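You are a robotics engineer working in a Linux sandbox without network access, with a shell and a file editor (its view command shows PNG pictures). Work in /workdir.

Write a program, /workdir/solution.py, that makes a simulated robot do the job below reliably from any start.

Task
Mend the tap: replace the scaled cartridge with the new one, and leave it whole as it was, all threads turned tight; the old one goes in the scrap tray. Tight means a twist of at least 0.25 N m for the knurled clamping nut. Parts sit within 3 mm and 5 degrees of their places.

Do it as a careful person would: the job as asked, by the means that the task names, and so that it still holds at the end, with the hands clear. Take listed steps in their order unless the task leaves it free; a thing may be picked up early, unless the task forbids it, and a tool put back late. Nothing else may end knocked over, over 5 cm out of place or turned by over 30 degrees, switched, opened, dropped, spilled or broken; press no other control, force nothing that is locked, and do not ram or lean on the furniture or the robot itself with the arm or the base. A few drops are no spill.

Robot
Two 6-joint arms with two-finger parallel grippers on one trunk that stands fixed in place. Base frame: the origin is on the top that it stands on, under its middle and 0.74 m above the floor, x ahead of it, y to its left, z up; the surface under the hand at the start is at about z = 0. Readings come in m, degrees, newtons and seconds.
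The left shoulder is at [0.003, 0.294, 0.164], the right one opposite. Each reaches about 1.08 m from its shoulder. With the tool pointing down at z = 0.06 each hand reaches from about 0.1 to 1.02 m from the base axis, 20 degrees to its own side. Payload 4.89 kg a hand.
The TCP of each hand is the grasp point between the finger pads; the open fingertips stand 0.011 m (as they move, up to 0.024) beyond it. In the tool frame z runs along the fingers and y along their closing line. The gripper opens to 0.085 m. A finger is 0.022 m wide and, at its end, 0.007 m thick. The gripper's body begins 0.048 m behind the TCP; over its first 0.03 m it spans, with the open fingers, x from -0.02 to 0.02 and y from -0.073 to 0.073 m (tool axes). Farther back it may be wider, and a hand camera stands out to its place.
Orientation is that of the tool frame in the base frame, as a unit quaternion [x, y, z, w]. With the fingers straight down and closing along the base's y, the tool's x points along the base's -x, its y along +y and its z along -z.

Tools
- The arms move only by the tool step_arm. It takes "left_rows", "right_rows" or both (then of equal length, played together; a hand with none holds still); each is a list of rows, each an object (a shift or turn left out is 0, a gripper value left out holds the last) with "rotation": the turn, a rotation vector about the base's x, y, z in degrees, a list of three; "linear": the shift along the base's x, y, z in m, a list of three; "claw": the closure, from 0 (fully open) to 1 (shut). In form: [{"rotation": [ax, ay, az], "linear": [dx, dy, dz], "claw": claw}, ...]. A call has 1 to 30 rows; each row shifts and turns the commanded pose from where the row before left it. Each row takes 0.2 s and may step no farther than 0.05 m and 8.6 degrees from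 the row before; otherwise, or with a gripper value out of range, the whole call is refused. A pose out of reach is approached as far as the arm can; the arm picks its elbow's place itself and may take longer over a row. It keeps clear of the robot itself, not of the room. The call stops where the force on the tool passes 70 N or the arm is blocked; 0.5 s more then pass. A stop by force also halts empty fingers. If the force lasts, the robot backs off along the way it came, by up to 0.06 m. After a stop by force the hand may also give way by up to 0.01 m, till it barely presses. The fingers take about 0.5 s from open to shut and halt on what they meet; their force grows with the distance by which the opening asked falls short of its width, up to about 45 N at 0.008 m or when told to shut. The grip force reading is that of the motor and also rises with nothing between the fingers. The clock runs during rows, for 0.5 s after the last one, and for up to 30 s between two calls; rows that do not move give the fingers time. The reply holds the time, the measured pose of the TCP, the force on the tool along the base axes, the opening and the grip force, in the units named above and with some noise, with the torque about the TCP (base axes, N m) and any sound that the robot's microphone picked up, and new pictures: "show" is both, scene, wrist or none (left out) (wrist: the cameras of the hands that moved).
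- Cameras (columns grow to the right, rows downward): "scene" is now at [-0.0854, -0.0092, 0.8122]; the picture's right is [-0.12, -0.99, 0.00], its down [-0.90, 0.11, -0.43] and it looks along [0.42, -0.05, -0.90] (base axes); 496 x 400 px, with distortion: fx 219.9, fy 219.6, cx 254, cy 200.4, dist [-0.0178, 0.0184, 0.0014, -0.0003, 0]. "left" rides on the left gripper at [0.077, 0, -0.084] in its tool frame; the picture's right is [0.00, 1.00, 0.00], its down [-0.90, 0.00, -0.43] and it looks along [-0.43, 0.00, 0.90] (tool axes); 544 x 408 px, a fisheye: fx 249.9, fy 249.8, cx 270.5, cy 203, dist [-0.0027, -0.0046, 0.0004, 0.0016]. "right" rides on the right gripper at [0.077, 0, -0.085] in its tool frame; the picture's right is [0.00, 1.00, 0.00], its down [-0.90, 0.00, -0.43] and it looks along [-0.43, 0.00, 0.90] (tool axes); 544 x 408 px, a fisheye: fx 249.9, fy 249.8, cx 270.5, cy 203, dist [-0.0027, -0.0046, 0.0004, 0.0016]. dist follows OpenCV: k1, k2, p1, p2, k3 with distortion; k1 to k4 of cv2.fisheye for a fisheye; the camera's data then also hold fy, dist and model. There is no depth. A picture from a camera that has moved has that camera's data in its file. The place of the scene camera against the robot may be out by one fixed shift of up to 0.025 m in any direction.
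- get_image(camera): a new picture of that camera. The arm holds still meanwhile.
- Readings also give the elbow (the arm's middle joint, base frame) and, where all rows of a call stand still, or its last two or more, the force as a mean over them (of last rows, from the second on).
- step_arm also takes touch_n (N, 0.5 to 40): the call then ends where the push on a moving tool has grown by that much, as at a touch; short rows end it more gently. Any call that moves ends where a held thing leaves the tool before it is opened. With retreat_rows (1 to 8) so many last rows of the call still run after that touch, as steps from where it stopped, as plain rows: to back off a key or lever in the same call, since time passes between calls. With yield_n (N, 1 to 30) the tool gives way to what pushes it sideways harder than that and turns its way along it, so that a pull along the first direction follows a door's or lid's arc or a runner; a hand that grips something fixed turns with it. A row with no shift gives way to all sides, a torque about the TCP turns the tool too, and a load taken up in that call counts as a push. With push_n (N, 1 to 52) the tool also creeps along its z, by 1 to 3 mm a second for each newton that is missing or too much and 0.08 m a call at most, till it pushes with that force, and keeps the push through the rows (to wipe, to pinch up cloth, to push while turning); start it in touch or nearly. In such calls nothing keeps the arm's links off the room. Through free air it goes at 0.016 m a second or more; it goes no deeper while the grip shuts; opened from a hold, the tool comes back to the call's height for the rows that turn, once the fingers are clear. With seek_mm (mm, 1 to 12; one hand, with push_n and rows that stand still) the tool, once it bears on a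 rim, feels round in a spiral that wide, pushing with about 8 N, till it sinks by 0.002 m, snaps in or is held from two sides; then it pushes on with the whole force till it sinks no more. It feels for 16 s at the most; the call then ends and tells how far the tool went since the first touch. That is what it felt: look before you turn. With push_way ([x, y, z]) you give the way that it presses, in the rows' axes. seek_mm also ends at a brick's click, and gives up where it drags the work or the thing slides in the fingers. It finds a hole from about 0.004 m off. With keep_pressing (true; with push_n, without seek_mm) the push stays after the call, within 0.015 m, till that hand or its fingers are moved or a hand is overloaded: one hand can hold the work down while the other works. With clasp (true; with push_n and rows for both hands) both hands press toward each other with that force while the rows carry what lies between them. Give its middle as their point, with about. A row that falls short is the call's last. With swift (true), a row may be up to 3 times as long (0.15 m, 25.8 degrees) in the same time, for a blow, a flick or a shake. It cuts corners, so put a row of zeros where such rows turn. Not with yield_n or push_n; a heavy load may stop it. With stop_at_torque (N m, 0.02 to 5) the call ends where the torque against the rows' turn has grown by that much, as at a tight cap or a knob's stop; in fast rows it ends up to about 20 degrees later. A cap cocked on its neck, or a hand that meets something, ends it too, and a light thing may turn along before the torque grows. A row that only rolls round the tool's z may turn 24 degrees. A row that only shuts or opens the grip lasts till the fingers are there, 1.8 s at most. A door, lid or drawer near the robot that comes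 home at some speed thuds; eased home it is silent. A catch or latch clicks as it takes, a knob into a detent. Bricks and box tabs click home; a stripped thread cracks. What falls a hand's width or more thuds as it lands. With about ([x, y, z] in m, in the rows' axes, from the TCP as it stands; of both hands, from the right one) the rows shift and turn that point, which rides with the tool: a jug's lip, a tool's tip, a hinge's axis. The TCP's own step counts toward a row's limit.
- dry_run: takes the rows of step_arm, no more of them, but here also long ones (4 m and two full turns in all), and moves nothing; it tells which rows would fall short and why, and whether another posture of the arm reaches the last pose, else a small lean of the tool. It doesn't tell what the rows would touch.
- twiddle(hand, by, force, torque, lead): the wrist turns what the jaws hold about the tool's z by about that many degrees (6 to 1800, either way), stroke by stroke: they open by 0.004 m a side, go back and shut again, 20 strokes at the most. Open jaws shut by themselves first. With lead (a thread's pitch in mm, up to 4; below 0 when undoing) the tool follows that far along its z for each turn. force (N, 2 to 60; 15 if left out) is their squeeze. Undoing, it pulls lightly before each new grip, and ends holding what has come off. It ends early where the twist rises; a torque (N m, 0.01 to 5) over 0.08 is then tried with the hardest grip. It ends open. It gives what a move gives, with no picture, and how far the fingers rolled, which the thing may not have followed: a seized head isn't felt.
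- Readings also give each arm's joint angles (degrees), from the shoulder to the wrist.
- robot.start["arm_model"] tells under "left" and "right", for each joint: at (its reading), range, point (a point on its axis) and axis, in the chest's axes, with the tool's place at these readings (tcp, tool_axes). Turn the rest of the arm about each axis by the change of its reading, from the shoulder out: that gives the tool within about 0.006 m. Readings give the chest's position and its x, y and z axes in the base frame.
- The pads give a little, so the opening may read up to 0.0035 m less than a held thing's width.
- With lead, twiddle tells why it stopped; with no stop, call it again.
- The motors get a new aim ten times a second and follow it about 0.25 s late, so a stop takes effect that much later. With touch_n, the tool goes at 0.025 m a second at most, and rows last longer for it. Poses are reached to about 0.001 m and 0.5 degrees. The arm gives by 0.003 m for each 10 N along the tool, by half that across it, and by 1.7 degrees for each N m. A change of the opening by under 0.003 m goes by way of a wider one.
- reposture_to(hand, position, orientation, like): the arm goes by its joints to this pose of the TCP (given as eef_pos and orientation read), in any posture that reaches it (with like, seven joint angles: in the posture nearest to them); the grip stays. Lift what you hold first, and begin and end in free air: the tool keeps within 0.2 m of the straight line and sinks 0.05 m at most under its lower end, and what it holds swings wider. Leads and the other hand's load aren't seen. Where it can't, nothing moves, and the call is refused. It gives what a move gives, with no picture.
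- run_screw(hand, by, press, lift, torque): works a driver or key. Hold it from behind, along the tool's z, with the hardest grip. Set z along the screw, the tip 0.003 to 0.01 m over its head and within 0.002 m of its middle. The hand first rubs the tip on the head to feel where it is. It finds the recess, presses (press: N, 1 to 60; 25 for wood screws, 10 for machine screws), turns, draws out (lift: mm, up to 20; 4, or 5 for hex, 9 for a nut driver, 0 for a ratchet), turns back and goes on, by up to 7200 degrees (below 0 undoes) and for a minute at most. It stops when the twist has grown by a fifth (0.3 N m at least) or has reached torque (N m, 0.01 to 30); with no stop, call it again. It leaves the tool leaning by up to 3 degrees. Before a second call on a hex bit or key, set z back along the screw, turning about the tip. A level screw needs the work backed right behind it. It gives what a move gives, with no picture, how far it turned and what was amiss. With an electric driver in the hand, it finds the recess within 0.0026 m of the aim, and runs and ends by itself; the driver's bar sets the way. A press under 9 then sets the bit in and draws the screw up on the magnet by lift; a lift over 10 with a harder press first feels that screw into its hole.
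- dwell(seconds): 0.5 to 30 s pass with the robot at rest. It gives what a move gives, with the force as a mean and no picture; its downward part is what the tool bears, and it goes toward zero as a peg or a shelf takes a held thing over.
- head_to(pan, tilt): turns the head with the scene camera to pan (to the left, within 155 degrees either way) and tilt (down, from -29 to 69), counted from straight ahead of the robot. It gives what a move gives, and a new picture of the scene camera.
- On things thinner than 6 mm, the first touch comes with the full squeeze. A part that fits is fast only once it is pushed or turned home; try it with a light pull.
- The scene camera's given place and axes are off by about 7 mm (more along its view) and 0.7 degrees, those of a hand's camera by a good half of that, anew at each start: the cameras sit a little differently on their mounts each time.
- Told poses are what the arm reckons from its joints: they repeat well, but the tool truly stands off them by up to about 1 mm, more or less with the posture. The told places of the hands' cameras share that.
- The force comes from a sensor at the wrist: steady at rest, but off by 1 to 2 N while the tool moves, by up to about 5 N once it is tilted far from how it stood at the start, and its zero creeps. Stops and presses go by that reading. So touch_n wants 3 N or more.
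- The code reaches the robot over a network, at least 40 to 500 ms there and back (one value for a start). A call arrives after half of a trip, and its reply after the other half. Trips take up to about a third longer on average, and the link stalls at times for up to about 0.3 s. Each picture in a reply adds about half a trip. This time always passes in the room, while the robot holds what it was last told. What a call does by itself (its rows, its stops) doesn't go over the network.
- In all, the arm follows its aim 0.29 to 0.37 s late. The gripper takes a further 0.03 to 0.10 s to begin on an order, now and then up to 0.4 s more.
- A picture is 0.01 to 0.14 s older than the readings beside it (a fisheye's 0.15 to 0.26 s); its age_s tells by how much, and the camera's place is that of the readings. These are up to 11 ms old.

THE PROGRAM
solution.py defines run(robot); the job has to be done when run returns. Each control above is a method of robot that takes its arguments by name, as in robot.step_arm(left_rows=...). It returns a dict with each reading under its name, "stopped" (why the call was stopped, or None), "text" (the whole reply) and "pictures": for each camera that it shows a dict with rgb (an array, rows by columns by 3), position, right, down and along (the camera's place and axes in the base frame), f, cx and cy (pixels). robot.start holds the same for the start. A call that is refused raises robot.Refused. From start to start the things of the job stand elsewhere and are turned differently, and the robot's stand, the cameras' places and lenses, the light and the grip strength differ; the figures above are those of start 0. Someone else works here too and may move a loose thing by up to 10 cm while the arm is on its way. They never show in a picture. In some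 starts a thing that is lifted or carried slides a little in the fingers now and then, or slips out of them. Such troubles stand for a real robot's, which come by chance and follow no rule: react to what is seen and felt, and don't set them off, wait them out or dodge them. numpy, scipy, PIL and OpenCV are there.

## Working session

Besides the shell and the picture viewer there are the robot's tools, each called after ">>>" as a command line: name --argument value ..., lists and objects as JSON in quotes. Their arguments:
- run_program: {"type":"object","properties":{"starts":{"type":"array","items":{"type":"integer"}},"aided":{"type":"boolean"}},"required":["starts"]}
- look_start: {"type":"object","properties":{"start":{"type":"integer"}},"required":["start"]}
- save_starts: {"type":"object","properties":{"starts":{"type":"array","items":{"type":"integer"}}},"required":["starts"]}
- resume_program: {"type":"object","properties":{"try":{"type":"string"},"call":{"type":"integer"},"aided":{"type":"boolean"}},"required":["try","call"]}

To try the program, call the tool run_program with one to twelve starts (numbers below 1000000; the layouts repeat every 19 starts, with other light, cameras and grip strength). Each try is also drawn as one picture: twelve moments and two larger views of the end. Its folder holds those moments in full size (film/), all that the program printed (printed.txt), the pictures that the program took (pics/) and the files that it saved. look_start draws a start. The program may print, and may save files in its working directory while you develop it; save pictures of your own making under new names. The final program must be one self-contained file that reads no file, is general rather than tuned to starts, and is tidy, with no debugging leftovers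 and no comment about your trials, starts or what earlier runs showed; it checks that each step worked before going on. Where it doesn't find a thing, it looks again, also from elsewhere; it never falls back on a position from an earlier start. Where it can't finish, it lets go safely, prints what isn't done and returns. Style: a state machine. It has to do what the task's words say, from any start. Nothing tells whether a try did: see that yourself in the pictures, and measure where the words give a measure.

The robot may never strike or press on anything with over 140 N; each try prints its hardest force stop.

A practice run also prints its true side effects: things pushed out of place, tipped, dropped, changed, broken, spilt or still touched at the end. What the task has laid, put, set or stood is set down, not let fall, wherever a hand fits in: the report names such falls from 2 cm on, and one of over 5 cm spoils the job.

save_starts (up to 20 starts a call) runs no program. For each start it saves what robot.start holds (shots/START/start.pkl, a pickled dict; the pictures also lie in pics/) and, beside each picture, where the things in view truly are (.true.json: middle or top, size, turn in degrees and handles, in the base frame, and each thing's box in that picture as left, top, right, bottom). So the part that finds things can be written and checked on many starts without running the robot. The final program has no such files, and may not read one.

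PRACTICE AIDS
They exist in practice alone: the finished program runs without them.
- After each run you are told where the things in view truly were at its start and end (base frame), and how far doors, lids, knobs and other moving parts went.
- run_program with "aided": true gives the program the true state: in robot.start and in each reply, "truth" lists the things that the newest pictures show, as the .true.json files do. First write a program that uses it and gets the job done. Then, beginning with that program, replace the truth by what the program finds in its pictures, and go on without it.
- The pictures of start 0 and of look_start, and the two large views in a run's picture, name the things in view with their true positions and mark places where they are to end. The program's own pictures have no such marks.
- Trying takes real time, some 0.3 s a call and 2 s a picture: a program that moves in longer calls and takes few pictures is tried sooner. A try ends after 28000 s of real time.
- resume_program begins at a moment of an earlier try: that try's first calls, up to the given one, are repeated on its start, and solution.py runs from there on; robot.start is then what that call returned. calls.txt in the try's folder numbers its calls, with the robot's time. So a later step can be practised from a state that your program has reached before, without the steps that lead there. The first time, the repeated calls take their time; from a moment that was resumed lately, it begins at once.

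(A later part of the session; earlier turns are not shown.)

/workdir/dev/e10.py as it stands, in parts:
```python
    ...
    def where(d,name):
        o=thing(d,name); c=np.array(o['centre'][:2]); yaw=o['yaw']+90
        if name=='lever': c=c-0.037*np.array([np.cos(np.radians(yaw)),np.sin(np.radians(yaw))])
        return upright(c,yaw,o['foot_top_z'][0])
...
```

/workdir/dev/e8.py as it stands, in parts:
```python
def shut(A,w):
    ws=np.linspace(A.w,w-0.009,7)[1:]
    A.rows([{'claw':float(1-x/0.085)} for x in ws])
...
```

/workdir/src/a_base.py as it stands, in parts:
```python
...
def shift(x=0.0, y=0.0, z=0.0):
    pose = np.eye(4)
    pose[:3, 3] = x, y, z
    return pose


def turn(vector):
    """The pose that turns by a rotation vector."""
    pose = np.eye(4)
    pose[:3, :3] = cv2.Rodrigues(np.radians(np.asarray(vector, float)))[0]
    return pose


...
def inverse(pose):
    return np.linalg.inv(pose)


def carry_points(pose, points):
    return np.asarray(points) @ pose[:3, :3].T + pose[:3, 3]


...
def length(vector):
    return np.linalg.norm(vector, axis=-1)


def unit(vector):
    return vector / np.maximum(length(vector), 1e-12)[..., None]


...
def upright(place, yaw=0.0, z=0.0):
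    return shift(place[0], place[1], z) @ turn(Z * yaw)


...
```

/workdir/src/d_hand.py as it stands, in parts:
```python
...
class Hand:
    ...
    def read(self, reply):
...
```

>>> run_program --starts '[1,3,4,5,6,7,8,11,12,13,16,17]' --aided true

```text
start 1: the program ran to its end; ended at 330 s after 224 calls; force stops 0; side effects: none; picture: runs/014_start1/film.png
truly, at the start (base frame, m): new cartridge middle [0.38, -0.181, 0.035], turned -72.0 degrees; chrome tap cover middle [0.285, -0.1, 0.094], turned -90.0 degrees; spare tap lever middle [0.322, -0.1, 0.13], turned -90.0 degrees; scrap tray top [0.31, 0.197, 0.004], turned -97.0 degrees; tap leaflet middle [0.597, 0.043, 0.133], turned -106.0 degrees; scrap tray middle [0.31, 0.197, 0.014], turned -97.0 degrees
truly, at the end (base frame, m): new cartridge middle [0.285, -0.1, 0.093], turned -90.0 degrees; chrome tap cover middle [0.285, -0.1, 0.094], turned -90.0 degrees; spare tap lever middle [0.322, -0.1, 0.13], turned -90.0 degrees; scaled cartridge middle [0.309, 0.197, 0.039], turned -90.0 degrees; scrap tray top [0.311, 0.197, 0.004], turned -97.0 degrees; tap leaflet middle [0.597, 0.043, 0.133], turned -106.0 degrees; scrap tray middle [0.311, 0.197, 0.014], turned -97.0 degrees
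pull t326.5 p[ 321.4 -100.   140.6] y-0 s[ 0.1 -0.1] f[-0.3  0.2 -0.2] mz-0.02 w19.5

start 3: the program ran to its end; ended at 310 s after 213 calls; force stops 0; side effects: none; picture: runs/014_start3/film.png
truly, at the start (base frame, m): new cartridge middle [0.137, -0.031, 0.035], turned 113.0 degrees; chrome tap cover middle [0.285, -0.1, 0.094], turned -90.0 degrees; spare tap lever middle [0.322, -0.1, 0.13], turned -90.0 degrees; scrap tray top [0.36, 0.187, 0.004], turned -124.0 degrees; tap leaflet middle [0.634, 0.043, 0.133], turned -93.0 degrees; scrap tray middle [0.36, 0.187, 0.014], turned -124.0 degrees
truly, at the end (base frame, m): new cartridge middle [0.285, -0.1, 0.093], turned 91.0 degrees; chrome tap cover middle [0.285, -0.1, 0.094], turned -90.0 degrees; spare tap lever middle [0.322, -0.1, 0.13], turned -90.0 degrees; scaled cartridge middle [0.361, 0.187, 0.039], turned -90.0 degrees; scrap tray top [0.36, 0.187, 0.004], turned -124.0 degrees; scrap tray middle [0.36, 0.187, 0.014], turned -124.0 degrees; tap leaflet middle [0.634, 0.043, 0.133], turned -93.0 degrees
pull t306.4 p[321.3 -99.9 139.9] y-0 s[ 0.2 -0. ] f[-5.5 -0.9  1.9] mz0.0 w19.6

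start 4: the program ran to its end; ended at 37 s after 29 calls; force stops 0; side effects: none; picture: runs/014_start4/film.png
truly, at the start (base frame, m): new cartridge middle [0.381, 0.04, 0.035], turned 148.0 degrees; chrome tap cover middle [0.285, -0.1, 0.094], turned -90.0 degrees; spare tap lever middle [0.322, -0.1, 0.13], turned -90.0 degrees; scrap tray top [0.214, 0.181, 0.004], turned -106.0 degrees; tap leaflet middle [0.619, 0.149, 0.133], turned -82.0 degrees
truly, at the end (base frame, m): new cartridge middle [0.381, 0.04, 0.035], turned 148.0 degrees; chrome tap cover middle [0.285, -0.1, 0.094], turned -90.0 degrees; spare tap lever middle [0.322, -0.1, 0.131], turned -90.0 degrees; scrap tray top [0.214, 0.181, 0.004], turned -106.0 degrees; scrap tray middle [0.214, 0.181, 0.014], turned -106.0 degrees; tap leaflet middle [0.619, 0.149, 0.133], turned -82.0 degrees
Dropped('the part left the fingers')

start 5: the program ran to its end; ended at 140 s after 95 calls; force stops 0; side effects: sr cartridge old is still touched; picture: runs/014_start5/film.png
truly, at the start (base frame, m): new cartridge middle [0.343, 0.006, 0.035], turned -42.0 degrees; chrome tap cover middle [0.235, -0.1, 0.094], turned -90.0 degrees; spare tap lever middle [0.272, -0.1, 0.13], turned -90.0 degrees; scrap tray top [0.226, 0.182, 0.004], turned -66.0 degrees; tap leaflet middle [0.548, 0.152, 0.133], turned -89.0 degrees
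truly, at the end (base frame, m): new cartridge middle [0.343, 0.006, 0.035], turned -42.0 degrees; knurled clamping nut middle [0.337, -0.283, 0.009], turned 159.0 degrees; chrome tap cover middle [0.411, -0.351, 0.014], turned -90.0 degrees; spare tap lever middle [0.488, -0.45, 0.02], turned -90.0 degrees; scaled cartridge middle [0.235, -0.1, 0.154], turned -90.0 degrees; scrap tray top [0.226, 0.182, 0.004], turned -66.0 degrees; scrap tray middle [0.226, 0.182, 0.014], turned -66.0 degrees; tap leaflet middle [0.548, 0.152, 0.133], turned -89.0 degrees
TypeError("'NoneType' object is not subscriptable")

start 6: the program ran to its end; ended at 38 s after 26 calls; force stops 0; side effects: none; picture: runs/014_start6/film.png
truly, at the start (base frame, m): new cartridge middle [0.138, 0.028, 0.035], turned -73.0 degrees; chrome tap cover middle [0.285, -0.1, 0.094], turned -90.0 degrees; spare tap lever middle [0.322, -0.1, 0.13], turned -90.0 degrees; scrap tray top [0.232, 0.233, 0.004], turned -94.0 degrees; tap leaflet middle [0.583, 0.032, 0.133], turned -87.0 degrees
truly, at the end (base frame, m): new cartridge middle [0.138, 0.028, 0.035], turned -73.0 degrees; chrome tap cover middle [0.285, -0.1, 0.094], turned -90.0 degrees; spare tap lever middle [0.322, -0.1, 0.131], turned -90.0 degrees; scrap tray top [0.232, 0.233, 0.004], turned -94.0 degrees; tap leaflet middle [0.583, 0.032, 0.133], turned -87.0 degrees; scrap tray middle [0.232, 0.233, 0.014], turned -94.0 degrees
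Dropped('the part left the fingers')

start 7: the program ran to its end; ended at 308 s after 216 calls; force stops 0; side effects: none; picture: runs/014_start7/film.png
truly, at the start (base frame, m): new cartridge middle [0.25, 0.028, 0.035], turned 131.0 degrees; chrome tap cover middle [0.285, -0.1, 0.094], turned -90.0 degrees; spare tap lever middle [0.322, -0.1, 0.13], turned -90.0 degrees; scrap tray top [0.381, 0.222, 0.004], turned -86.0 degrees; tap leaflet middle [0.626, 0.247, 0.133], turned -108.0 degrees; scrap tray middle [0.381, 0.222, 0.014], turned -86.0 degrees
truly, at the end (base frame, m): new cartridge middle [0.285, -0.1, 0.093], turned 90.0 degrees; chrome tap cover middle [0.285, -0.1, 0.094], turned -90.0 degrees; spare tap lever middle [0.322, -0.1, 0.13], turned -90.0 degrees; scaled cartridge middle [0.381, 0.222, 0.039], turned -90.0 degrees; scrap tray top [0.381, 0.222, 0.004], turned -86.0 degrees; scrap tray middle [0.381, 0.222, 0.014], turned -86.0 degrees
pull t304.9 p[322.1 -99.9 140.4] y0 s[-0.   0.2] f[-0.1  0.   0.6] mz0.0 w19.6

start 8: the program ran to its end; ended at 76 s after 57 calls; force stops 0; side effects: none; picture: runs/014_start8/film.png
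truly, at the start (base frame, m): new cartridge middle [0.172, -0.057, 0.035], turned -116.0 degrees; chrome tap cover middle [0.285, -0.1, 0.094], turned -90.0 degrees; spare tap lever middle [0.322, -0.1, 0.13], turned -90.0 degrees; scrap tray top [0.233, 0.115, 0.004], turned -27.0 degrees; tap leaflet middle [0.591, 0.166, 0.133], turned -83.0 degrees
truly, at the end (base frame, m): new cartridge middle [0.172, -0.057, 0.035], turned -116.0 degrees; knurled clamping nut middle [0.285, -0.1, 0.092], turned -161.0 degrees; chrome tap cover middle [0.411, -0.35, 0.014], turned -90.0 degrees; spare tap lever middle [0.488, -0.45, 0.02], turned -90.0 degrees; scaled cartridge middle [0.285, -0.1, 0.093], turned -90.0 degrees; scrap tray top [0.233, 0.115, 0.004], turned -27.0 degrees; scrap tray middle [0.233, 0.115, 0.014], turned -27.0 degrees; tap leaflet middle [0.591, 0.166, 0.133], turned -83.0 degrees
Dropped('the part left the fingers')

start 11: the program ran to its end; ended at 36 s after 30 calls; force stops 0; side effects: none; picture: runs/014_start11/film.png
truly, at the start (base frame, m): new cartridge middle [0.132, -0.138, 0.035], turned 141.0 degrees; chrome tap cover middle [0.235, -0.05, 0.094], turned -90.0 degrees; spare tap lever middle [0.272, -0.05, 0.13], turned -90.0 degrees; scrap tray top [0.336, 0.143, 0.004], turned -128.0 degrees; tap leaflet middle [0.563, 0.07, 0.133], turned -82.0 degrees; scrap tray middle [0.336, 0.143, 0.014], turned -128.0 degrees
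truly, at the end (base frame, m): new cartridge middle [0.132, -0.138, 0.035], turned 141.0 degrees; chrome tap cover middle [0.235, -0.05, 0.094], turned -90.0 degrees; spare tap lever middle [0.465, -0.409, 0.02], turned -90.0 degrees; scaled cartridge middle [0.235, -0.05, 0.093], turned -90.0 degrees; scrap tray top [0.336, 0.143, 0.004], turned -128.0 degrees
Dropped('the part left the fingers')

start 12: the program ran to its end; ended at 132 s after 90 calls; force stops 0; side effects: sr cartridge old is still touched; picture: runs/014_start12/film.png
truly, at the start (base frame, m): new cartridge middle [0.11, 0.095, 0.035], turned 78.0 degrees; chrome tap cover middle [0.285, -0.05, 0.094], turned -90.0 degrees; spare tap lever middle [0.322, -0.05, 0.13], turned -90.0 degrees; scrap tray top [0.289, 0.192, 0.004], turned -116.0 degrees; tap leaflet middle [0.654, 0.12, 0.133], turned -99.0 degrees
truly, at the end (base frame, m): new cartridge middle [0.11, 0.095, 0.035], turned 78.0 degrees; knurled clamping nut middle [0.335, -0.281, 0.009], turned 158.0 degrees; chrome tap cover middle [0.41, -0.35, 0.014], turned -90.0 degrees; spare tap lever middle [0.487, -0.45, 0.02], turned -90.0 degrees; scaled cartridge middle [0.285, -0.051, 0.153], turned -90.0 degrees; scrap tray top [0.289, 0.192, 0.004], turned -116.0 degrees; scrap tray middle [0.289, 0.192, 0.014], turned -116.0 degrees; tap leaflet middle [0.654, 0.12, 0.133], turned -99.0 degrees
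TypeError("'NoneType' object is not subscriptable")

start 13: the program ran to its end; ended at 126 s after 89 calls; force stops 0; side effects: sr cartridge old is still touched; picture: runs/014_start13/film.png
truly, at the start (base frame, m): new cartridge middle [0.381, 0.078, 0.035], turned 141.0 degrees; chrome tap cover middle [0.285, -0.1, 0.094], turned -90.0 degrees; spare tap lever middle [0.322, -0.1, 0.13], turned -90.0 degrees; scrap tray top [0.185, 0.088, 0.004], turned -116.0 degrees; tap leaflet middle [0.658, 0.017, 0.133], turned -86.0 degrees
truly, at the end (base frame, m): new cartridge middle [0.381, 0.078, 0.035], turned 141.0 degrees; knurled clamping nut middle [0.336, -0.281, 0.009], turned 159.0 degrees; chrome tap cover middle [0.409, -0.351, 0.014], turned -90.0 degrees; spare tap lever middle [0.489, -0.451, 0.02], turned -90.0 degrees; scaled cartridge middle [0.286, -0.1, 0.153], turned -90.0 degrees; scrap tray top [0.185, 0.088, 0.004], turned -116.0 degrees; scrap tray middle [0.185, 0.088, 0.014], turned -116.0 degrees; tap leaflet middle [0.658, 0.017, 0.133], turned -86.0 degrees
TypeError("'NoneType' object is not subscriptable")

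start 16: the program ran to its end; ended at 73 s after 55 calls; force stops 0; side effects: none; picture: runs/014_start16/film.png
truly, at the start (base frame, m): new cartridge middle [0.161, 0.095, 0.035], turned 140.0 degrees; chrome tap cover middle [0.235, -0.05, 0.094], turned -90.0 degrees; spare tap lever middle [0.272, -0.05, 0.13], turned -90.0 degrees; scrap tray top [0.214, 0.278, 0.004], turned -55.0 degrees; tap leaflet middle [0.603, 0.153, 0.133], turned -79.0 degrees; scrap tray middle [0.214, 0.278, 0.014], turned -55.0 degrees
truly, at the end (base frame, m): new cartridge middle [0.161, 0.095, 0.035], turned 140.0 degrees; knurled clamping nut middle [0.235, -0.05, 0.092], turned -163.0 degrees; chrome tap cover middle [0.41, -0.349, 0.014], turned -90.0 degrees; spare tap lever middle [0.487, -0.45, 0.02], turned -90.0 degrees; scaled cartridge middle [0.235, -0.05, 0.093], turned -90.0 degrees; scrap tray top [0.214, 0.278, 0.004], turned -55.0 degrees; scrap tray middle [0.214, 0.278, 0.014], turned -55.0 degrees; tap leaflet middle [0.603, 0.153, 0.133], turned -79.0 degrees
Dropped('the part left the fingers')

start 17: the program ran to its end; ended at 141 s after 92 calls; force stops 0; side effects: sr cartridge old is still touched; picture: runs/014_start17/film.png
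truly, at the start (base frame, m): new cartridge middle [0.104, 0.088, 0.035], turned -52.0 degrees; chrome tap cover middle [0.235, 0.0, 0.094], turned -90.0 degrees; spare tap lever middle [0.272, 0.0, 0.13], turned -90.0 degrees; scrap tray top [0.264, 0.318, 0.004], turned -95.0 degrees; tap leaflet middle [0.534, 0.135, 0.133], turned -79.0 degrees
truly, at the end (base frame, m): new cartridge middle [0.104, 0.088, 0.035], turned -52.0 degrees; knurled clamping nut middle [0.334, -0.281, 0.009], turned 159.0 degrees; chrome tap cover middle [0.409, -0.352, 0.014], turned -90.0 degrees; spare tap lever middle [0.487, -0.451, 0.02], turned -90.0 degrees; scaled cartridge middle [0.235, 0.0, 0.153], turned -90.0 degrees; scrap tray top [0.264, 0.318, 0.004], turned -95.0 degrees; tap leaflet middle [0.534, 0.135, 0.133], turned -79.0 degrees; scrap tray middle [0.264, 0.318, 0.014], turned -95.0 degrees
TypeError("'NoneType' object is not subscriptable")
```

```bash
cd /workdir; for d in runs/014_*; do echo $d $(ls $d/*.pkl | tail -1 | xargs basename) $(stat -c %y $d/01_survey.pkl | cut -c12-19) $(grep -c snap $d/log.txt); done
```

```text
runs/014_start1 49_in_lever.pkl 11:59:53 2
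runs/014_start11 11_grip_lever.pkl 12:00:15 0
runs/014_start12 22_grip_scaled.pkl 12:00:15 0
runs/014_start13 22_grip_scaled.pkl 11:59:42 0
runs/014_start16 18_pre_nut.pkl 11:59:17 0
runs/014_start17 22_grip_scaled.pkl 12:00:25 0
runs/014_start3 49_in_lever.pkl 11:59:19 2
runs/014_start4 11_grip_lever.pkl 11:59:17 0
runs/014_start5 22_grip_scaled.pkl 11:59:53 0
runs/014_start6 11_grip_lever.pkl 11:59:18 0
runs/014_start7 49_in_lever.pkl 11:59:51 2
runs/014_start8 18_pre_nut.pkl 12:00:22 0
```

```bash
cd /workdir; for s in 4 6 11 8 16; do echo == $s; grep -v '^ *[~^]*$' runs/014_start$s/log.txt | grep -B2 -A3 Traceback | cut -c1-170; tail -2 runs/014_start$s/calls.txt; done
```

```text
== 4
grip lever t34.5 p[ 320.9 -100.3  140.2] y-0 s[ 0.3 -0. ] f[-0.7 -0.8  0.4] mz0.01 w19.5
Traceback (most recent call last):
  File "solution.py", line 330, in run
    try: job(robot); err=''
  File "solution.py", line 298, in job
28 34.8 s get_image
29 36.6 s step_arm
== 6
grip lever t34.9 p[ 321.9 -100.   140.1] y0 s[0.3 0. ] f[0.5 0.5 0.2] mz-0.02 w19.6
Traceback (most recent call last):
  File "solution.py", line 330, in run
    try: job(robot); err=''
  File "solution.py", line 298, in job
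25 35.5 s get_image
26 37.5 s step_arm
== 11
grip lever t30.4 p[271.6 -50.1 140.5] y0 s[-0.2  0.2] f[-0.5  1.1  0.2] mz0.01 w19.8
off t32.1 p[271.4 -50.2 180.4] y0 s[-0.1 -0. ] f[ 0.1  0.5 -1.6] mz-0.01 w19.8 heard: pop
Traceback (most recent call last):
  File "solution.py", line 330, in run
    try: job(robot); err=''
  File "solution.py", line 298, in job
29 32.1 s step_arm
30 36.0 s step_arm
== 8
grip nut t69.4 p[285.2 -99.8 104.5] y-100 s[-0.1  0.1] f[-1.2 -1.4  3. ] mz0.13 w49.6
free 0 t74.1 p[ 285.4 -100.   106. ] y-170 s[0. 0.] f[-0.1  0.2 -2.7] mz0.0 w49.6
Traceback (most recent call last):
  File "solution.py", line 330, in run
    try: job(robot); err=''
  File "solution.py", line 305, in job
56 74.1 s step_arm
57 75.7 s step_arm
== 16
grip nut t66.8 p[234.8 -50.2 104.6] y-100 s[0. 0.] f[0.7 1.7 0.7] mz-0.1 w49.7
free 0 t71.5 p[234.9 -49.9 106.2] y-170 s[-0.1  0.2] f[-2.3  0.5 -2.1] mz0.05 w49.7
Traceback (most recent call last):
  File "solution.py", line 330, in run
    try: job(robot); err=''
  File "solution.py", line 305, in job
54 71.5 s step_arm
55 73.0 s step_arm
```

```bash
cd /workdir
cat > src/b_view.py <<'EOF'


# ---------------------------------------------------------------- pictures

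class View:
    """A picture of the hand's fisheye camera, with the geometry that goes with it."""

    def __init__(self, picture, mount_error, tool, opening):
        self.told = shift(*picture["position"])
        self.told[:3, :3] = np.column_stack([picture[axis] for axis in ("right", "down", "along")])
        self.pose = self.told @ mount_error
        self.tool, self.opening = tool.copy(), opening
        self.focal = np.array([picture["f"], picture["fy"]])
        self.middle = np.array([picture["cx"], picture["cy"]])
        self.bend = np.append(np.asarray(picture["dist"])[::-1], 1.0)
        self.rgb = np.asarray(picture["rgb"], np.float32)
        self.tones = np.log(cv2.GaussianBlur(self.rgb, (0, 0), 0.7) + 12)

    def project(self, points):
        local = (np.asarray(points) - self.pose[:3, 3]) @ self.pose[:3, :3]
        aside = np.hypot(local[..., 0], local[..., 1]) + 1e-12
        angle = np.arctan2(aside, local[..., 2])
        spread = angle * np.polyval(self.bend, np.minimum(angle, 1.4) ** 2) / aside
        return self.middle + self.focal * local[..., :2] * spread[..., None]

    def frames(self, pixels):
        size = np.array(self.rgb.shape[1::-1])
        return (np.all((pixels > 3) & (pixels < size - 4), axis=-1)
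                & (length(pixels - self.middle) < 0.49 * size[0]))

    def sees(self, points, margin=0.002):
        """Which points are in the picture and not behind the hand."""
        eye = carry_points(inverse(self.tool), self.pose[:3, 3])
        local = carry_points(inverse(self.tool), points)
        seen = self.frames(self.project(points))
        for low, high in hand_boxes(self.opening):
            seen &= ~hidden_by_box(eye, local, low - margin, high + margin)
        return seen


def sample(image, pixels):
    grid = np.ascontiguousarray(pixels, np.float32)
    grid = grid.reshape(-1, pixels.shape[-2], 2)
    values = cv2.remap(image, grid, None, cv2.INTER_LINEAR, borderMode=cv2.BORDER_REPLICATE)
    return values.reshape(pixels.shape[:-1] + image.shape[2:])


def level_grid(low, high, cell, z):
    xs, ys = (np.arange(a, b + cell / 2, cell) for a, b in zip(low, high))
    return np.stack(np.meshgrid(xs, ys, [z], indexing="ij"), axis=-1)[:, :, 0]


def hidden_by_box(eye, points, low, high):
    ray = points - eye
    ray = np.where(np.abs(ray) < 1e-9, 1e-9, ray)
    near, far = (low - eye) / ray, (high - eye) / ray
    enters, leaves = np.minimum(near, far).max(axis=-1), np.maximum(near, far).min(axis=-1)
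    return (enters < leaves) & (enters < 1) & (leaves > 0)


def fingertip(opening):
    """How far the fingertips stand beyond the TCP: they swing on links as they shut."""
    link = 0.05715
    return 0.024 - link + np.sqrt(link ** 2 - (opening / 2 - 0.0056) ** 2)


def hand_boxes(opening):
    """The gripper as boxes in the tool frame: its body, and each finger's pad and links."""
    tip, gap = fingertip(opening), opening / 2
    finger = [((-0.011, gap, tip - 0.0375), (0.011, gap + 0.0075, tip)),
              ((-0.008, gap + 0.006, tip - 0.045), (0.008, gap + 0.014, tip - 0.004)),
              ((-0.0175, gap + 0.002, tip - 0.060), (0.0175, gap + 0.034, tip - 0.038)),
              ((-0.0195, gap / 2 + 0.002, -0.06), (0.0195, gap / 2 + 0.052, tip - 0.055))]
    boxes = [((-0.02, -0.073, -0.078), (0.02, 0.073, -0.052)), ((-0.038, -0.043, -0.15), (0.038, 0.043, -0.07))]
    for low, high in finger:
        boxes += [(low, high), ((low[0], -high[1], low[2]), (high[0], -low[1], high[2]))]
    return np.array(boxes)
EOF
cat > dev/common.py <<'EOF'
import pickle,glob,os,time,sys
for _f in sorted(glob.glob('/workdir/src/*.py')): exec(compile(open(_f).read(),_f,'exec'))
from PIL import Image
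np.set_printoptions(suppress=True, precision=3, linewidth=200)
def load(f,err=np.eye(4)):
    p=pickle.load(open(f,'rb')); v=View(p,err,p['tool'],p['w']); v.truth=p.get('truth'); v.name=f; return v
def thing(t,name):
    for o in t or []:
        if name in o['name'] and 'centre' in o: return o
def montage(ims,cols,out):
    ims=list(ims)
    while len(ims)%cols: ims.append(ims[0]*0)
    Image.fromarray(np.clip(np.vstack([np.hstack(ims[i:i+cols]) for i in range(0,len(ims),cols)]),0,255).astype(np.uint8)).save(out)
EOF
cat > dev/t1.py <<'EOF'
from common import *
ims=[]
for d in ['014_start1','014_start5','014_start11','014_start17','014_start8']:
    for f in sorted(glob.glob(f'/workdir/runs/{d}/*cal.pkl')):
        v=load(f); c=np.array(thing(v.truth,'cover')['centre'][:2])
        g=level_grid(c-0.04,c+0.04,0.0005,0.139)
        ims.append(sample(v.rgb,v.project(g))*(0.6+0.4*v.sees(g))[...,None])
montage(ims,7,'/workdir/v1.png')
EOF
cd dev; python3 t1.py
```

```text
(no output)
```

View /workdir/v1.png

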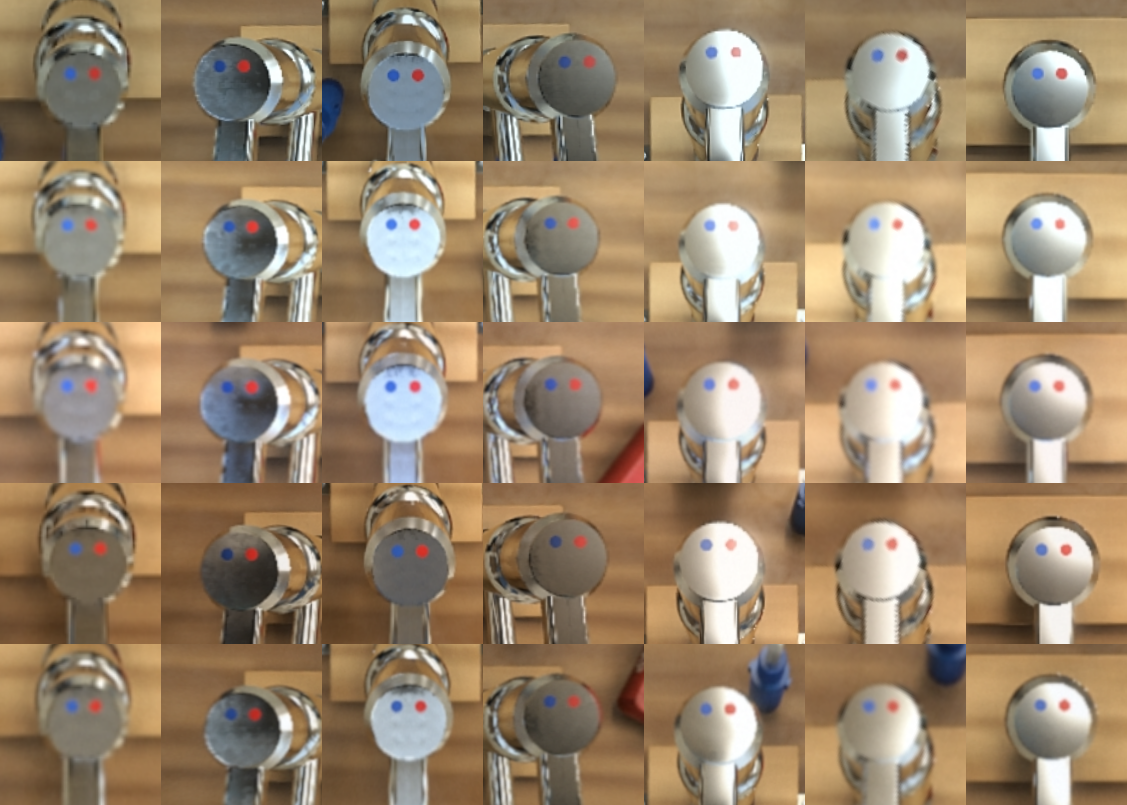

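```bash
cd /workdir; cat > src/c2_find.py <<'EOF'


# ---------------------------------------------------------------- the tap and the camera's mount

DOT_HEIGHT = 0.139
DOT_SPACING = 0.012


def find_dots(view, place, z, reach):
    """The pixels of the blue and the red dot on the lever's hub near this place, or None."""
    cell = 0.0005
    grid = level_grid(place - reach, place + reach, cell, z)
    rgb = sample(view.rgb, view.project(grid))
    warmth = (rgb[..., 0] - rgb[..., 2]) / (rgb.sum(axis=-1) + 60)
    redness = (rgb[..., 0] - rgb[..., 1]) / (rgb.sum(axis=-1) + 60)
    rim = np.radians(np.arange(0, 360, 30))

    def spots(shade):
        shade = ndimage.gaussian_filter(shade, 1.5)
        around = [ndimage.shift(shade, 10 * np.array([np.cos(a), np.sin(a)]), order=0, mode="nearest") for a in rim]
        strength = (shade - np.max(around, axis=0)) * view.sees(grid)
        peaks = np.argwhere((strength == ndimage.maximum_filter(strength, 11)) & (strength > 0.025))
        return [(strength[tuple(peak)], peak) for peak in peaks]

    def middle(shade, peak):
        cells = np.moveaxis(np.indices(shade.shape), 0, -1)
        for _ in range(3):
            apart = length(cells - peak)
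            floor, top = np.median(shade[abs(apart - 10) < 1]), np.median(shade[apart < 3])
            weight = np.clip((shade - floor) / (top - floor + 1e-9), 0.3, 0.8) - 0.3
            peak = np.array(ndimage.center_of_mass((weight + 1e-9) * (apart < 9)))
        return grid[0, 0] + np.append(peak * cell, 0)

    reds = spots(redness)
    pairs = [(blue_strength * red_strength, blue, red) for blue_strength, blue in spots(-warmth)
             for red_strength, red in reds if abs(length(blue - red) * cell - DOT_SPACING) < 0.003]
    if not pairs:
        return None
    _, blue, red = max(pairs, key=lambda pair: pair[0])
    return view.project(np.array([middle(rgb[..., 2] - rgb[..., 0], blue), middle(rgb[..., 0] - rgb[..., 1], red)]))
EOF
cat > dev/t2.py <<'EOF'
from common import *
cal={}
for d in sorted(glob.glob('/workdir/runs/014_*'))+['/workdir/runs/013_start2']:
    vs=[load(f) for f in sorted(glob.glob(d+'/*cal.pkl'))]
    c=np.array(thing(vs[0].truth,'cover')['centre'][:2])
    px=[find_dots(v,c,0.139,0.035) for v in vs]
    def res(x,focal):
        E=shift(*x[:3])@turn(x[3:6]); r=[]
        for v,p in zip(vs,px):
            v.pose=v.told@E; r.append(((v.project(x[6:12].reshape(2,3))-v.middle)*(1+x[12]*focal)+v.middle-p).ravel())
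        return np.concatenate(r+[x[:3]/0.004*0.2,x[3:6]/0.4*0.2,[x[12]]])
    x0=np.r_[np.zeros(6),c-[0.007,0.006],0.139,c-[0.007,-0.006],0.139,0]
    s1=least_squares(res,x0,args=(1,),x_scale=[1e-3]*3+[0.3]*3+[1e-3]*7)
    s=least_squares(res,x0,args=(0,),x_scale=[1e-3]*3+[0.3]*3+[1e-3]*7); x=s.x
    print(d[-7:],(x[:3]*1000).round(1),x[3:6].round(2),((x[6:12].reshape(2,3)-[*c,0])*1000).round(1).ravel(),'rms',np.sqrt(np.mean(s.fun[:28]**2)).round(2),'| f',s1.x[12].round(4),np.sqrt(np.mean(s1.fun[:28]**2)).round(2),(s1.x[8]*1000).round(1))
    cal[d]=shift(*x[:3])@turn(x[3:6])
pickle.dump(cal,open('/workdir/dev/cal.pkl','wb'))
EOF
cd dev; time python3 t2.py
```

```text
_start1 [-1.7 -5.   0.9] [-0.13  0.34  0.31] [ -8.   -5.1 139.2  -8.    6.8 139.2] rms 0.2 | f -0.0007 0.2 139.2
start11 [-2.1  0.4  3. ] [0.17 0.51 0.  ] [ -8.2  -6.5 139.   -8.2   5.3 139. ] rms 0.18 | f 0.0101 0.18 139.1
start12 [-1.2 -4.5 -0.4] [-0.49  0.17  0.22] [ -7.9  -6.4 139.6  -7.7   5.7 139.7] rms 0.12 | f -0.0096 0.12 139.5
start13 [1.1 3.  2. ] [ 1.41  0.97 -0.05] [ -8.   -5.8 140.4  -8.    5.8 140.4] rms 0.19 | f 0.0288 0.18 140.7
start16 [-2.7 -3.5 -8.1] [0.26 0.61 0.12] [ -7.3  -6.  139.6  -7.2   5.8 139.7] rms 0.14 | f -0.0168 0.15 139.5
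start17 [-2.9 -2.3  2. ] [-0.5 -0.1  0.2] [ -7.6  -5.5 139.3  -7.6   6.6 139.3] rms 0.17 | f -0.0002 0.17 139.3
_start3 [-1.2 -0.9  1. ] [0.07 0.81 0.24] [ -7.3  -5.3 139.1  -7.3   6.4 139.2] rms 0.25 | f 0.0101 0.25 139.2
_start4 [-3.1 -0.6  0.6] [-0.19 -0.02  0.34] [ -8.7  -5.9 139.7  -8.6   5.9 139.7] rms 0.11 | f 0.0004 0.11 139.7
_start5 [-2.8  0.2 -3.5] [-0.09  0.66 -0.38] [ -8.4  -6.5 140.1  -8.4   5.3 139.9] rms 0.3 | f -0.0018 0.3 140.1
_start6 [8.7 1.  1.3] [-0.13 -0.02 -0.59] [ -9.   -6.4 139.   -9.    5.8 139. ] rms 0.16 | f 0.0006 0.16 139.0
_start7 [-1.6  1.  -1.8] [-0.01  0.05  0.67] [ -8.6  -6.  139.8  -8.5   6.  139.8] rms 0.12 | f -0.0112 0.12 139.7
_start8 [-5.7  2.3  2. ] [ 0.34  1.01 -0.18] [ -8.2  -5.9 140.1  -8.2   5.8 140. ] rms 0.14 | f 0.0151 0.14 140.2
_start2 [ 4.2 -0.3  9. ] [-0.32  0.49  0.26] [ -7.2  -5.6 139.9  -7.2   6.5 140. ] rms 0.14 | f 0.022 0.14 140.1
real	0m5.752s
user	0m5.850s
sys	0m0.092s
```

```bash
cd /workdir; cat > src/c0_parts.py <<'EOF'


# ---------------------------------------------------------------- the parts' shapes (in mm)

def lathe(*profile):
    """A round solid from its (radius, height) outline, which runs up on the outside.

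    Gives its edges (point, direction, the two faces' normals, sharpness) and a test for inside.
    """
    profile = np.array(profile) / 1000
    sides = np.roll(profile, -1, axis=0) - profile
    normals = unit(sides[:, ::-1] * (1, -1))

    def spun(pair, angle):
        return np.array([pair[0] * np.cos(angle), pair[0] * np.sin(angle), pair[1]])

    edges = []
    for index, (corner, side) in enumerate(zip(profile, sides)):
        before, after = normals[index - 1], normals[index]
        for a in np.linspace(0, 2 * np.pi, int(2 * np.pi * corner[0] / EDGE_STEP), endpoint=False):
            edges.append((spun(corner, a), spun((1, 0), a + np.pi / 2), spun(before, a), spun(after, a),
                          before @ after < 0.9))
        count = round(length(side) / EDGE_STEP) if abs(side[1]) > 1e-6 else 0
        for a in np.radians(np.arange(0, 360, 10)):
            edges += [(spun(corner + side * (k + 0.5) / count, a), spun(unit(side), a),
                       spun(after, a - np.radians(5)), spun(after, a + np.radians(5)), False) for k in range(count)]

    def inside(points):
        radius, height = length(points[..., :2]), points[..., 2]
        crossings = [((height > z) != (height > z + up)) & (radius < r + out * (height - z) / up)
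                     for (r, z), (out, up) in zip(profile, sides) if abs(up) > 1e-6]
        return np.sum(crossings, axis=0) % 2 == 1

    return edges, inside


def block(middle, size, pitch=0.0):
    """A box, as edges and a test for inside."""
    pose, half = shift(*np.array(middle) / 1000) @ turn(Y * pitch), np.array(size) / 2000
    axes, edges = pose[:3, :3].T, []
    for a, b, c in ((0, 1, 2), (1, 2, 0), (2, 0, 1)):
        count = max(2, round(2 * half[a] / EDGE_STEP))
        for u, v in ((1, 1), (1, -1), (-1, 1), (-1, -1)):
            start = pose[:3, 3] + u * half[b] * axes[b] + v * half[c] * axes[c]
            edges += [(start + axes[a] * half[a] * ((2 * k + 1) / count - 1), axes[a], u * axes[b], v * axes[c], True)
                      for k in range(count)]
    return edges, lambda points: np.all(np.abs(carry_points(inverse(pose), points)) < half, axis=-1)


EDGE_STEP = 0.0025


class Shape:
    """Solids joined into one thing, which can tell what edges an eye sees on it."""

    CELL = 0.0005

    def __init__(self, *solids):
        edges = [edge for own, _ in solids for edge in own]
        self.points, self.ways, self.faces_a, self.faces_b, self.sharp = map(np.array, zip(*edges))
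        self.low, high = self.points.min(axis=0) - 0.002, self.points.max(axis=0) + 0.002
        self.middle = (self.low + high) / 2
        self.radius = length(self.points - self.middle).max()
        cells = np.moveaxis(np.indices(((high - self.low) / self.CELL).astype(int)), 0, -1)
        self.filled = np.any([inside(self.low + (cells + 0.5) * self.CELL) for _, inside in solids], axis=0)

    def holds(self, points):
        cells = np.clip(((points - self.low) / self.CELL).astype(int), 0, np.array(self.filled.shape) - 1)
        return self.filled[cells[..., 0], cells[..., 1], cells[..., 2]]

    def edges_seen(self, eye):
        sight = unit(eye - self.points)
        front_a, front_b = ((sight * faces).sum(axis=1) > 0 for faces in (self.faces_a, self.faces_b))
        shown = np.flatnonzero((front_a != front_b) | (front_a & self.sharp))
        start = self.points[shown] + 0.0006 * unit(self.faces_a[shown] + self.faces_b[shown])
        steps = 0.1 * np.linspace(0, 1, 24) ** 2
        return shown[~self.holds(start[:, None] + sight[shown, None] * steps[:, None]).any(axis=1)]


LEVER_SHAPE = Shape(lathe((0, 0), (21, 0), (23, 2), (23, 25), (18.5, 29), (0, 29)),
                    block((57, 0, 30.6), (80, 19.5, 8), pitch=-8))
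COVER_SHAPE = Shape(lathe((25.5, 0), (28, 0), (28, 21), (25, 25.5), (20, 28.4), (13.5, 28.4), (13.5, 22), (25.5, 20)))
NUT_SHAPE = Shape(lathe((21, 0), (24.4, 0), (24.4, 17.4), (13, 17.4), (13, 14), (21, 14)))
CARTRIDGE_SHAPE = Shape(lathe((0, 0), (17.5, 0), (17.5, 38), (12, 38), (12, 50), (0, 50)),
                        block((0, 0, 60), (10, 10, 20)), block((0, 0, 34), (7, 41, 8)))
BOARD_SHAPE = Shape(block((0, 0, 9), (110, 150, 18)))
EOF
cat > src/c1_fit.py <<'EOF'


# ---------------------------------------------------------------- fitting a shape to pictures

def outline(view, shape, pose):
    """The shape's edge points that the view shows: in the part's frame, as pixels, and their normals."""
    shown = shape.edges_seen(carry_points(inverse(pose), view.pose[:3, 3]))
    shown = shown[view.sees(carry_points(pose, shape.points[shown]))]
    pixels, ahead = (view.project(carry_points(pose, shape.points[shown] + step * shape.ways[shown]))
                     for step in (0, 0.0005))
    return shape.points[shown], pixels, unit(ahead - pixels)[:, ::-1] * (1, -1)


def nearest_edges(view, pixels, normals, reach):
    """For each pixel, the way along its normal to the best edge within reach, and its worth."""
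    steps = np.arange(-reach - 1, reach + 1.25, 0.5)
    along = normals[:, ::-1] * (1, -1)
    lines = pixels[:, None] + normals[:, None] * steps[:, None]
    colours = sum(sample(view.rgb, lines + aside * along[:, None]) for aside in (-1, 0, 1)) / 3
    slope = length(ndimage.gaussian_filter1d(colours, 1.2, axis=1, order=1, mode="nearest"))
    slope /= colours.mean(axis=(1, 2))[:, None] + 40
    left, middle, right = slope[:, :-2], slope[:, 1:-1], slope[:, 2:]
    peaks = middle * ((middle >= left) & (middle > right))
    best = np.argmax(np.sqrt(peaks) * np.exp(-(steps[1:-1] / reach) ** 2), axis=1)[:, None]
    left, middle, right, peak = (np.take_along_axis(v, best, axis=1)[:, 0] for v in (left, middle, right, peaks))
    fraction = np.clip((right - left) / (2 * (2 * middle - left - right) + 1e-9), -1, 1)
    return steps[1:-1][best[:, 0]] + 0.5 * fraction, peak ** 2 / (peak ** 2 + 0.025 ** 2)


ANY_WAY = (0.01, 0.01, 0.01, 20, 20, 20)
ON_ITS_FOOT = (0.01, 0.01, 1e-5, 0.01, 0.01, 20)


def refine(views, shape, guess, freedom, reaches=(5, 4, 3, 2.5, 2, 2)):
    """Draw the pose onto the pictures' edges; freedom is how far it may shift and turn."""
    pivot = shift(*carry_points(guess, shape.middle))

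    def moved(change):
        change = change * freedom
        return shift(*change[:3]) @ pivot @ turn(change[3:]) @ inverse(pivot) @ guess

    change = np.zeros(6)
    for reach in reaches:
        slopes, misses, worths = [], [], []
        nudged = [moved(change + 1e-3 * axis) for axis in np.eye(6)]
        for view in views:
            points, pixels, normals = outline(view, shape, moved(change))
            if len(points):
                miss, worth = nearest_edges(view, pixels, normals, reach)
                slopes.append(np.column_stack([((view.project(carry_points(pose, points)) - pixels) * normals).sum(axis=1)
                                               for pose in nudged]) / 1e-3)
                misses.append(miss)
                worths.append(worth)
        if not slopes:
            break
        slope, miss, worth = map(np.concatenate, (slopes, misses, worths))
        step = np.zeros(6)
        for _ in range(5):
            weighted = slope.T * worth / (1 + ((miss - slope @ step) / (0.3 * reach)) ** 2)
            step = np.linalg.solve(weighted @ slope + np.eye(6), weighted @ miss - change)
        change += step
    return moved(change)
EOF
cat >> dev/common.py <<'EOF'
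def overlay(v,shape,pose,size=130,sc=3,col=(0,255,0)):
    c=v.project(carry_points(pose,shape.middle)); o=np.round(c-size/2)
    M=np.array([[sc,0,-o[0]*sc],[0,sc,-o[1]*sc]],float)
    im=np.clip(cv2.warpAffine(v.rgb,M,(int(size*sc),int(size*sc)),flags=cv2.INTER_CUBIC),0,255).astype(np.uint8)
    _,px,n=outline(v,shape,pose)
    for p in (px-o)*sc:
        x,y=np.round(p).astype(int)
        if 0<=x<len(im) and 0<=y<len(im): im[y:y+2,x:x+2]=col
    return im
def truepose(v,name):
    o=thing(v.truth,name); c=np.array(o['centre'][:2]); yaw=o['yaw']+90
    if name=='lever': c=c-0.037*np.array([np.cos(np.radians(yaw)),np.sin(np.radians(yaw))])
    return upright(c,yaw,o['foot_top_z'][0])
def one(d,pat): return sorted(glob.glob(f'{d}/*{pat}.pkl'))[0]
EOF
cat > dev/t3.py <<'EOF'
from common import *
cal=pickle.load(open('cal.pkl','rb'))
S={'lever':LEVER_SHAPE,'cover':COVER_SHAPE,'nut':NUT_SHAPE,'new':CARTRIDGE_SHAPE}
d='/workdir/runs/014_start1'; ims=[]
for n in S:
    vs=[load(one(d,k+'_'+n),cal[d]) for k in('near','pre','grip')]
    P0=truepose(vs[0],n); P=refine(vs[:2],S[n],P0,ON_ITS_FOOT); print(n,(P[:3,3]-P0[:3,3])*1000)
    ims+=[overlay(v,S[n],P,*((130,3) if i==2 or n=='lever' else (97.5,4))) for i,v in enumerate(vs)]
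montage([ims[j*3+i] for i in range(3) for j in range(4)],4,'/workdir/v1.png')
EOF
cd dev; time python3 t3.py
```

```text
lever [-0.069  0.492 -0.   ]
cover [0.069 0.873 0.   ]
nut [-0.222  0.425 -0.   ]
new [-0.147  0.786 -0.   ]
real	0m2.066s
user	0m1.998s
sys	0m0.280s
```

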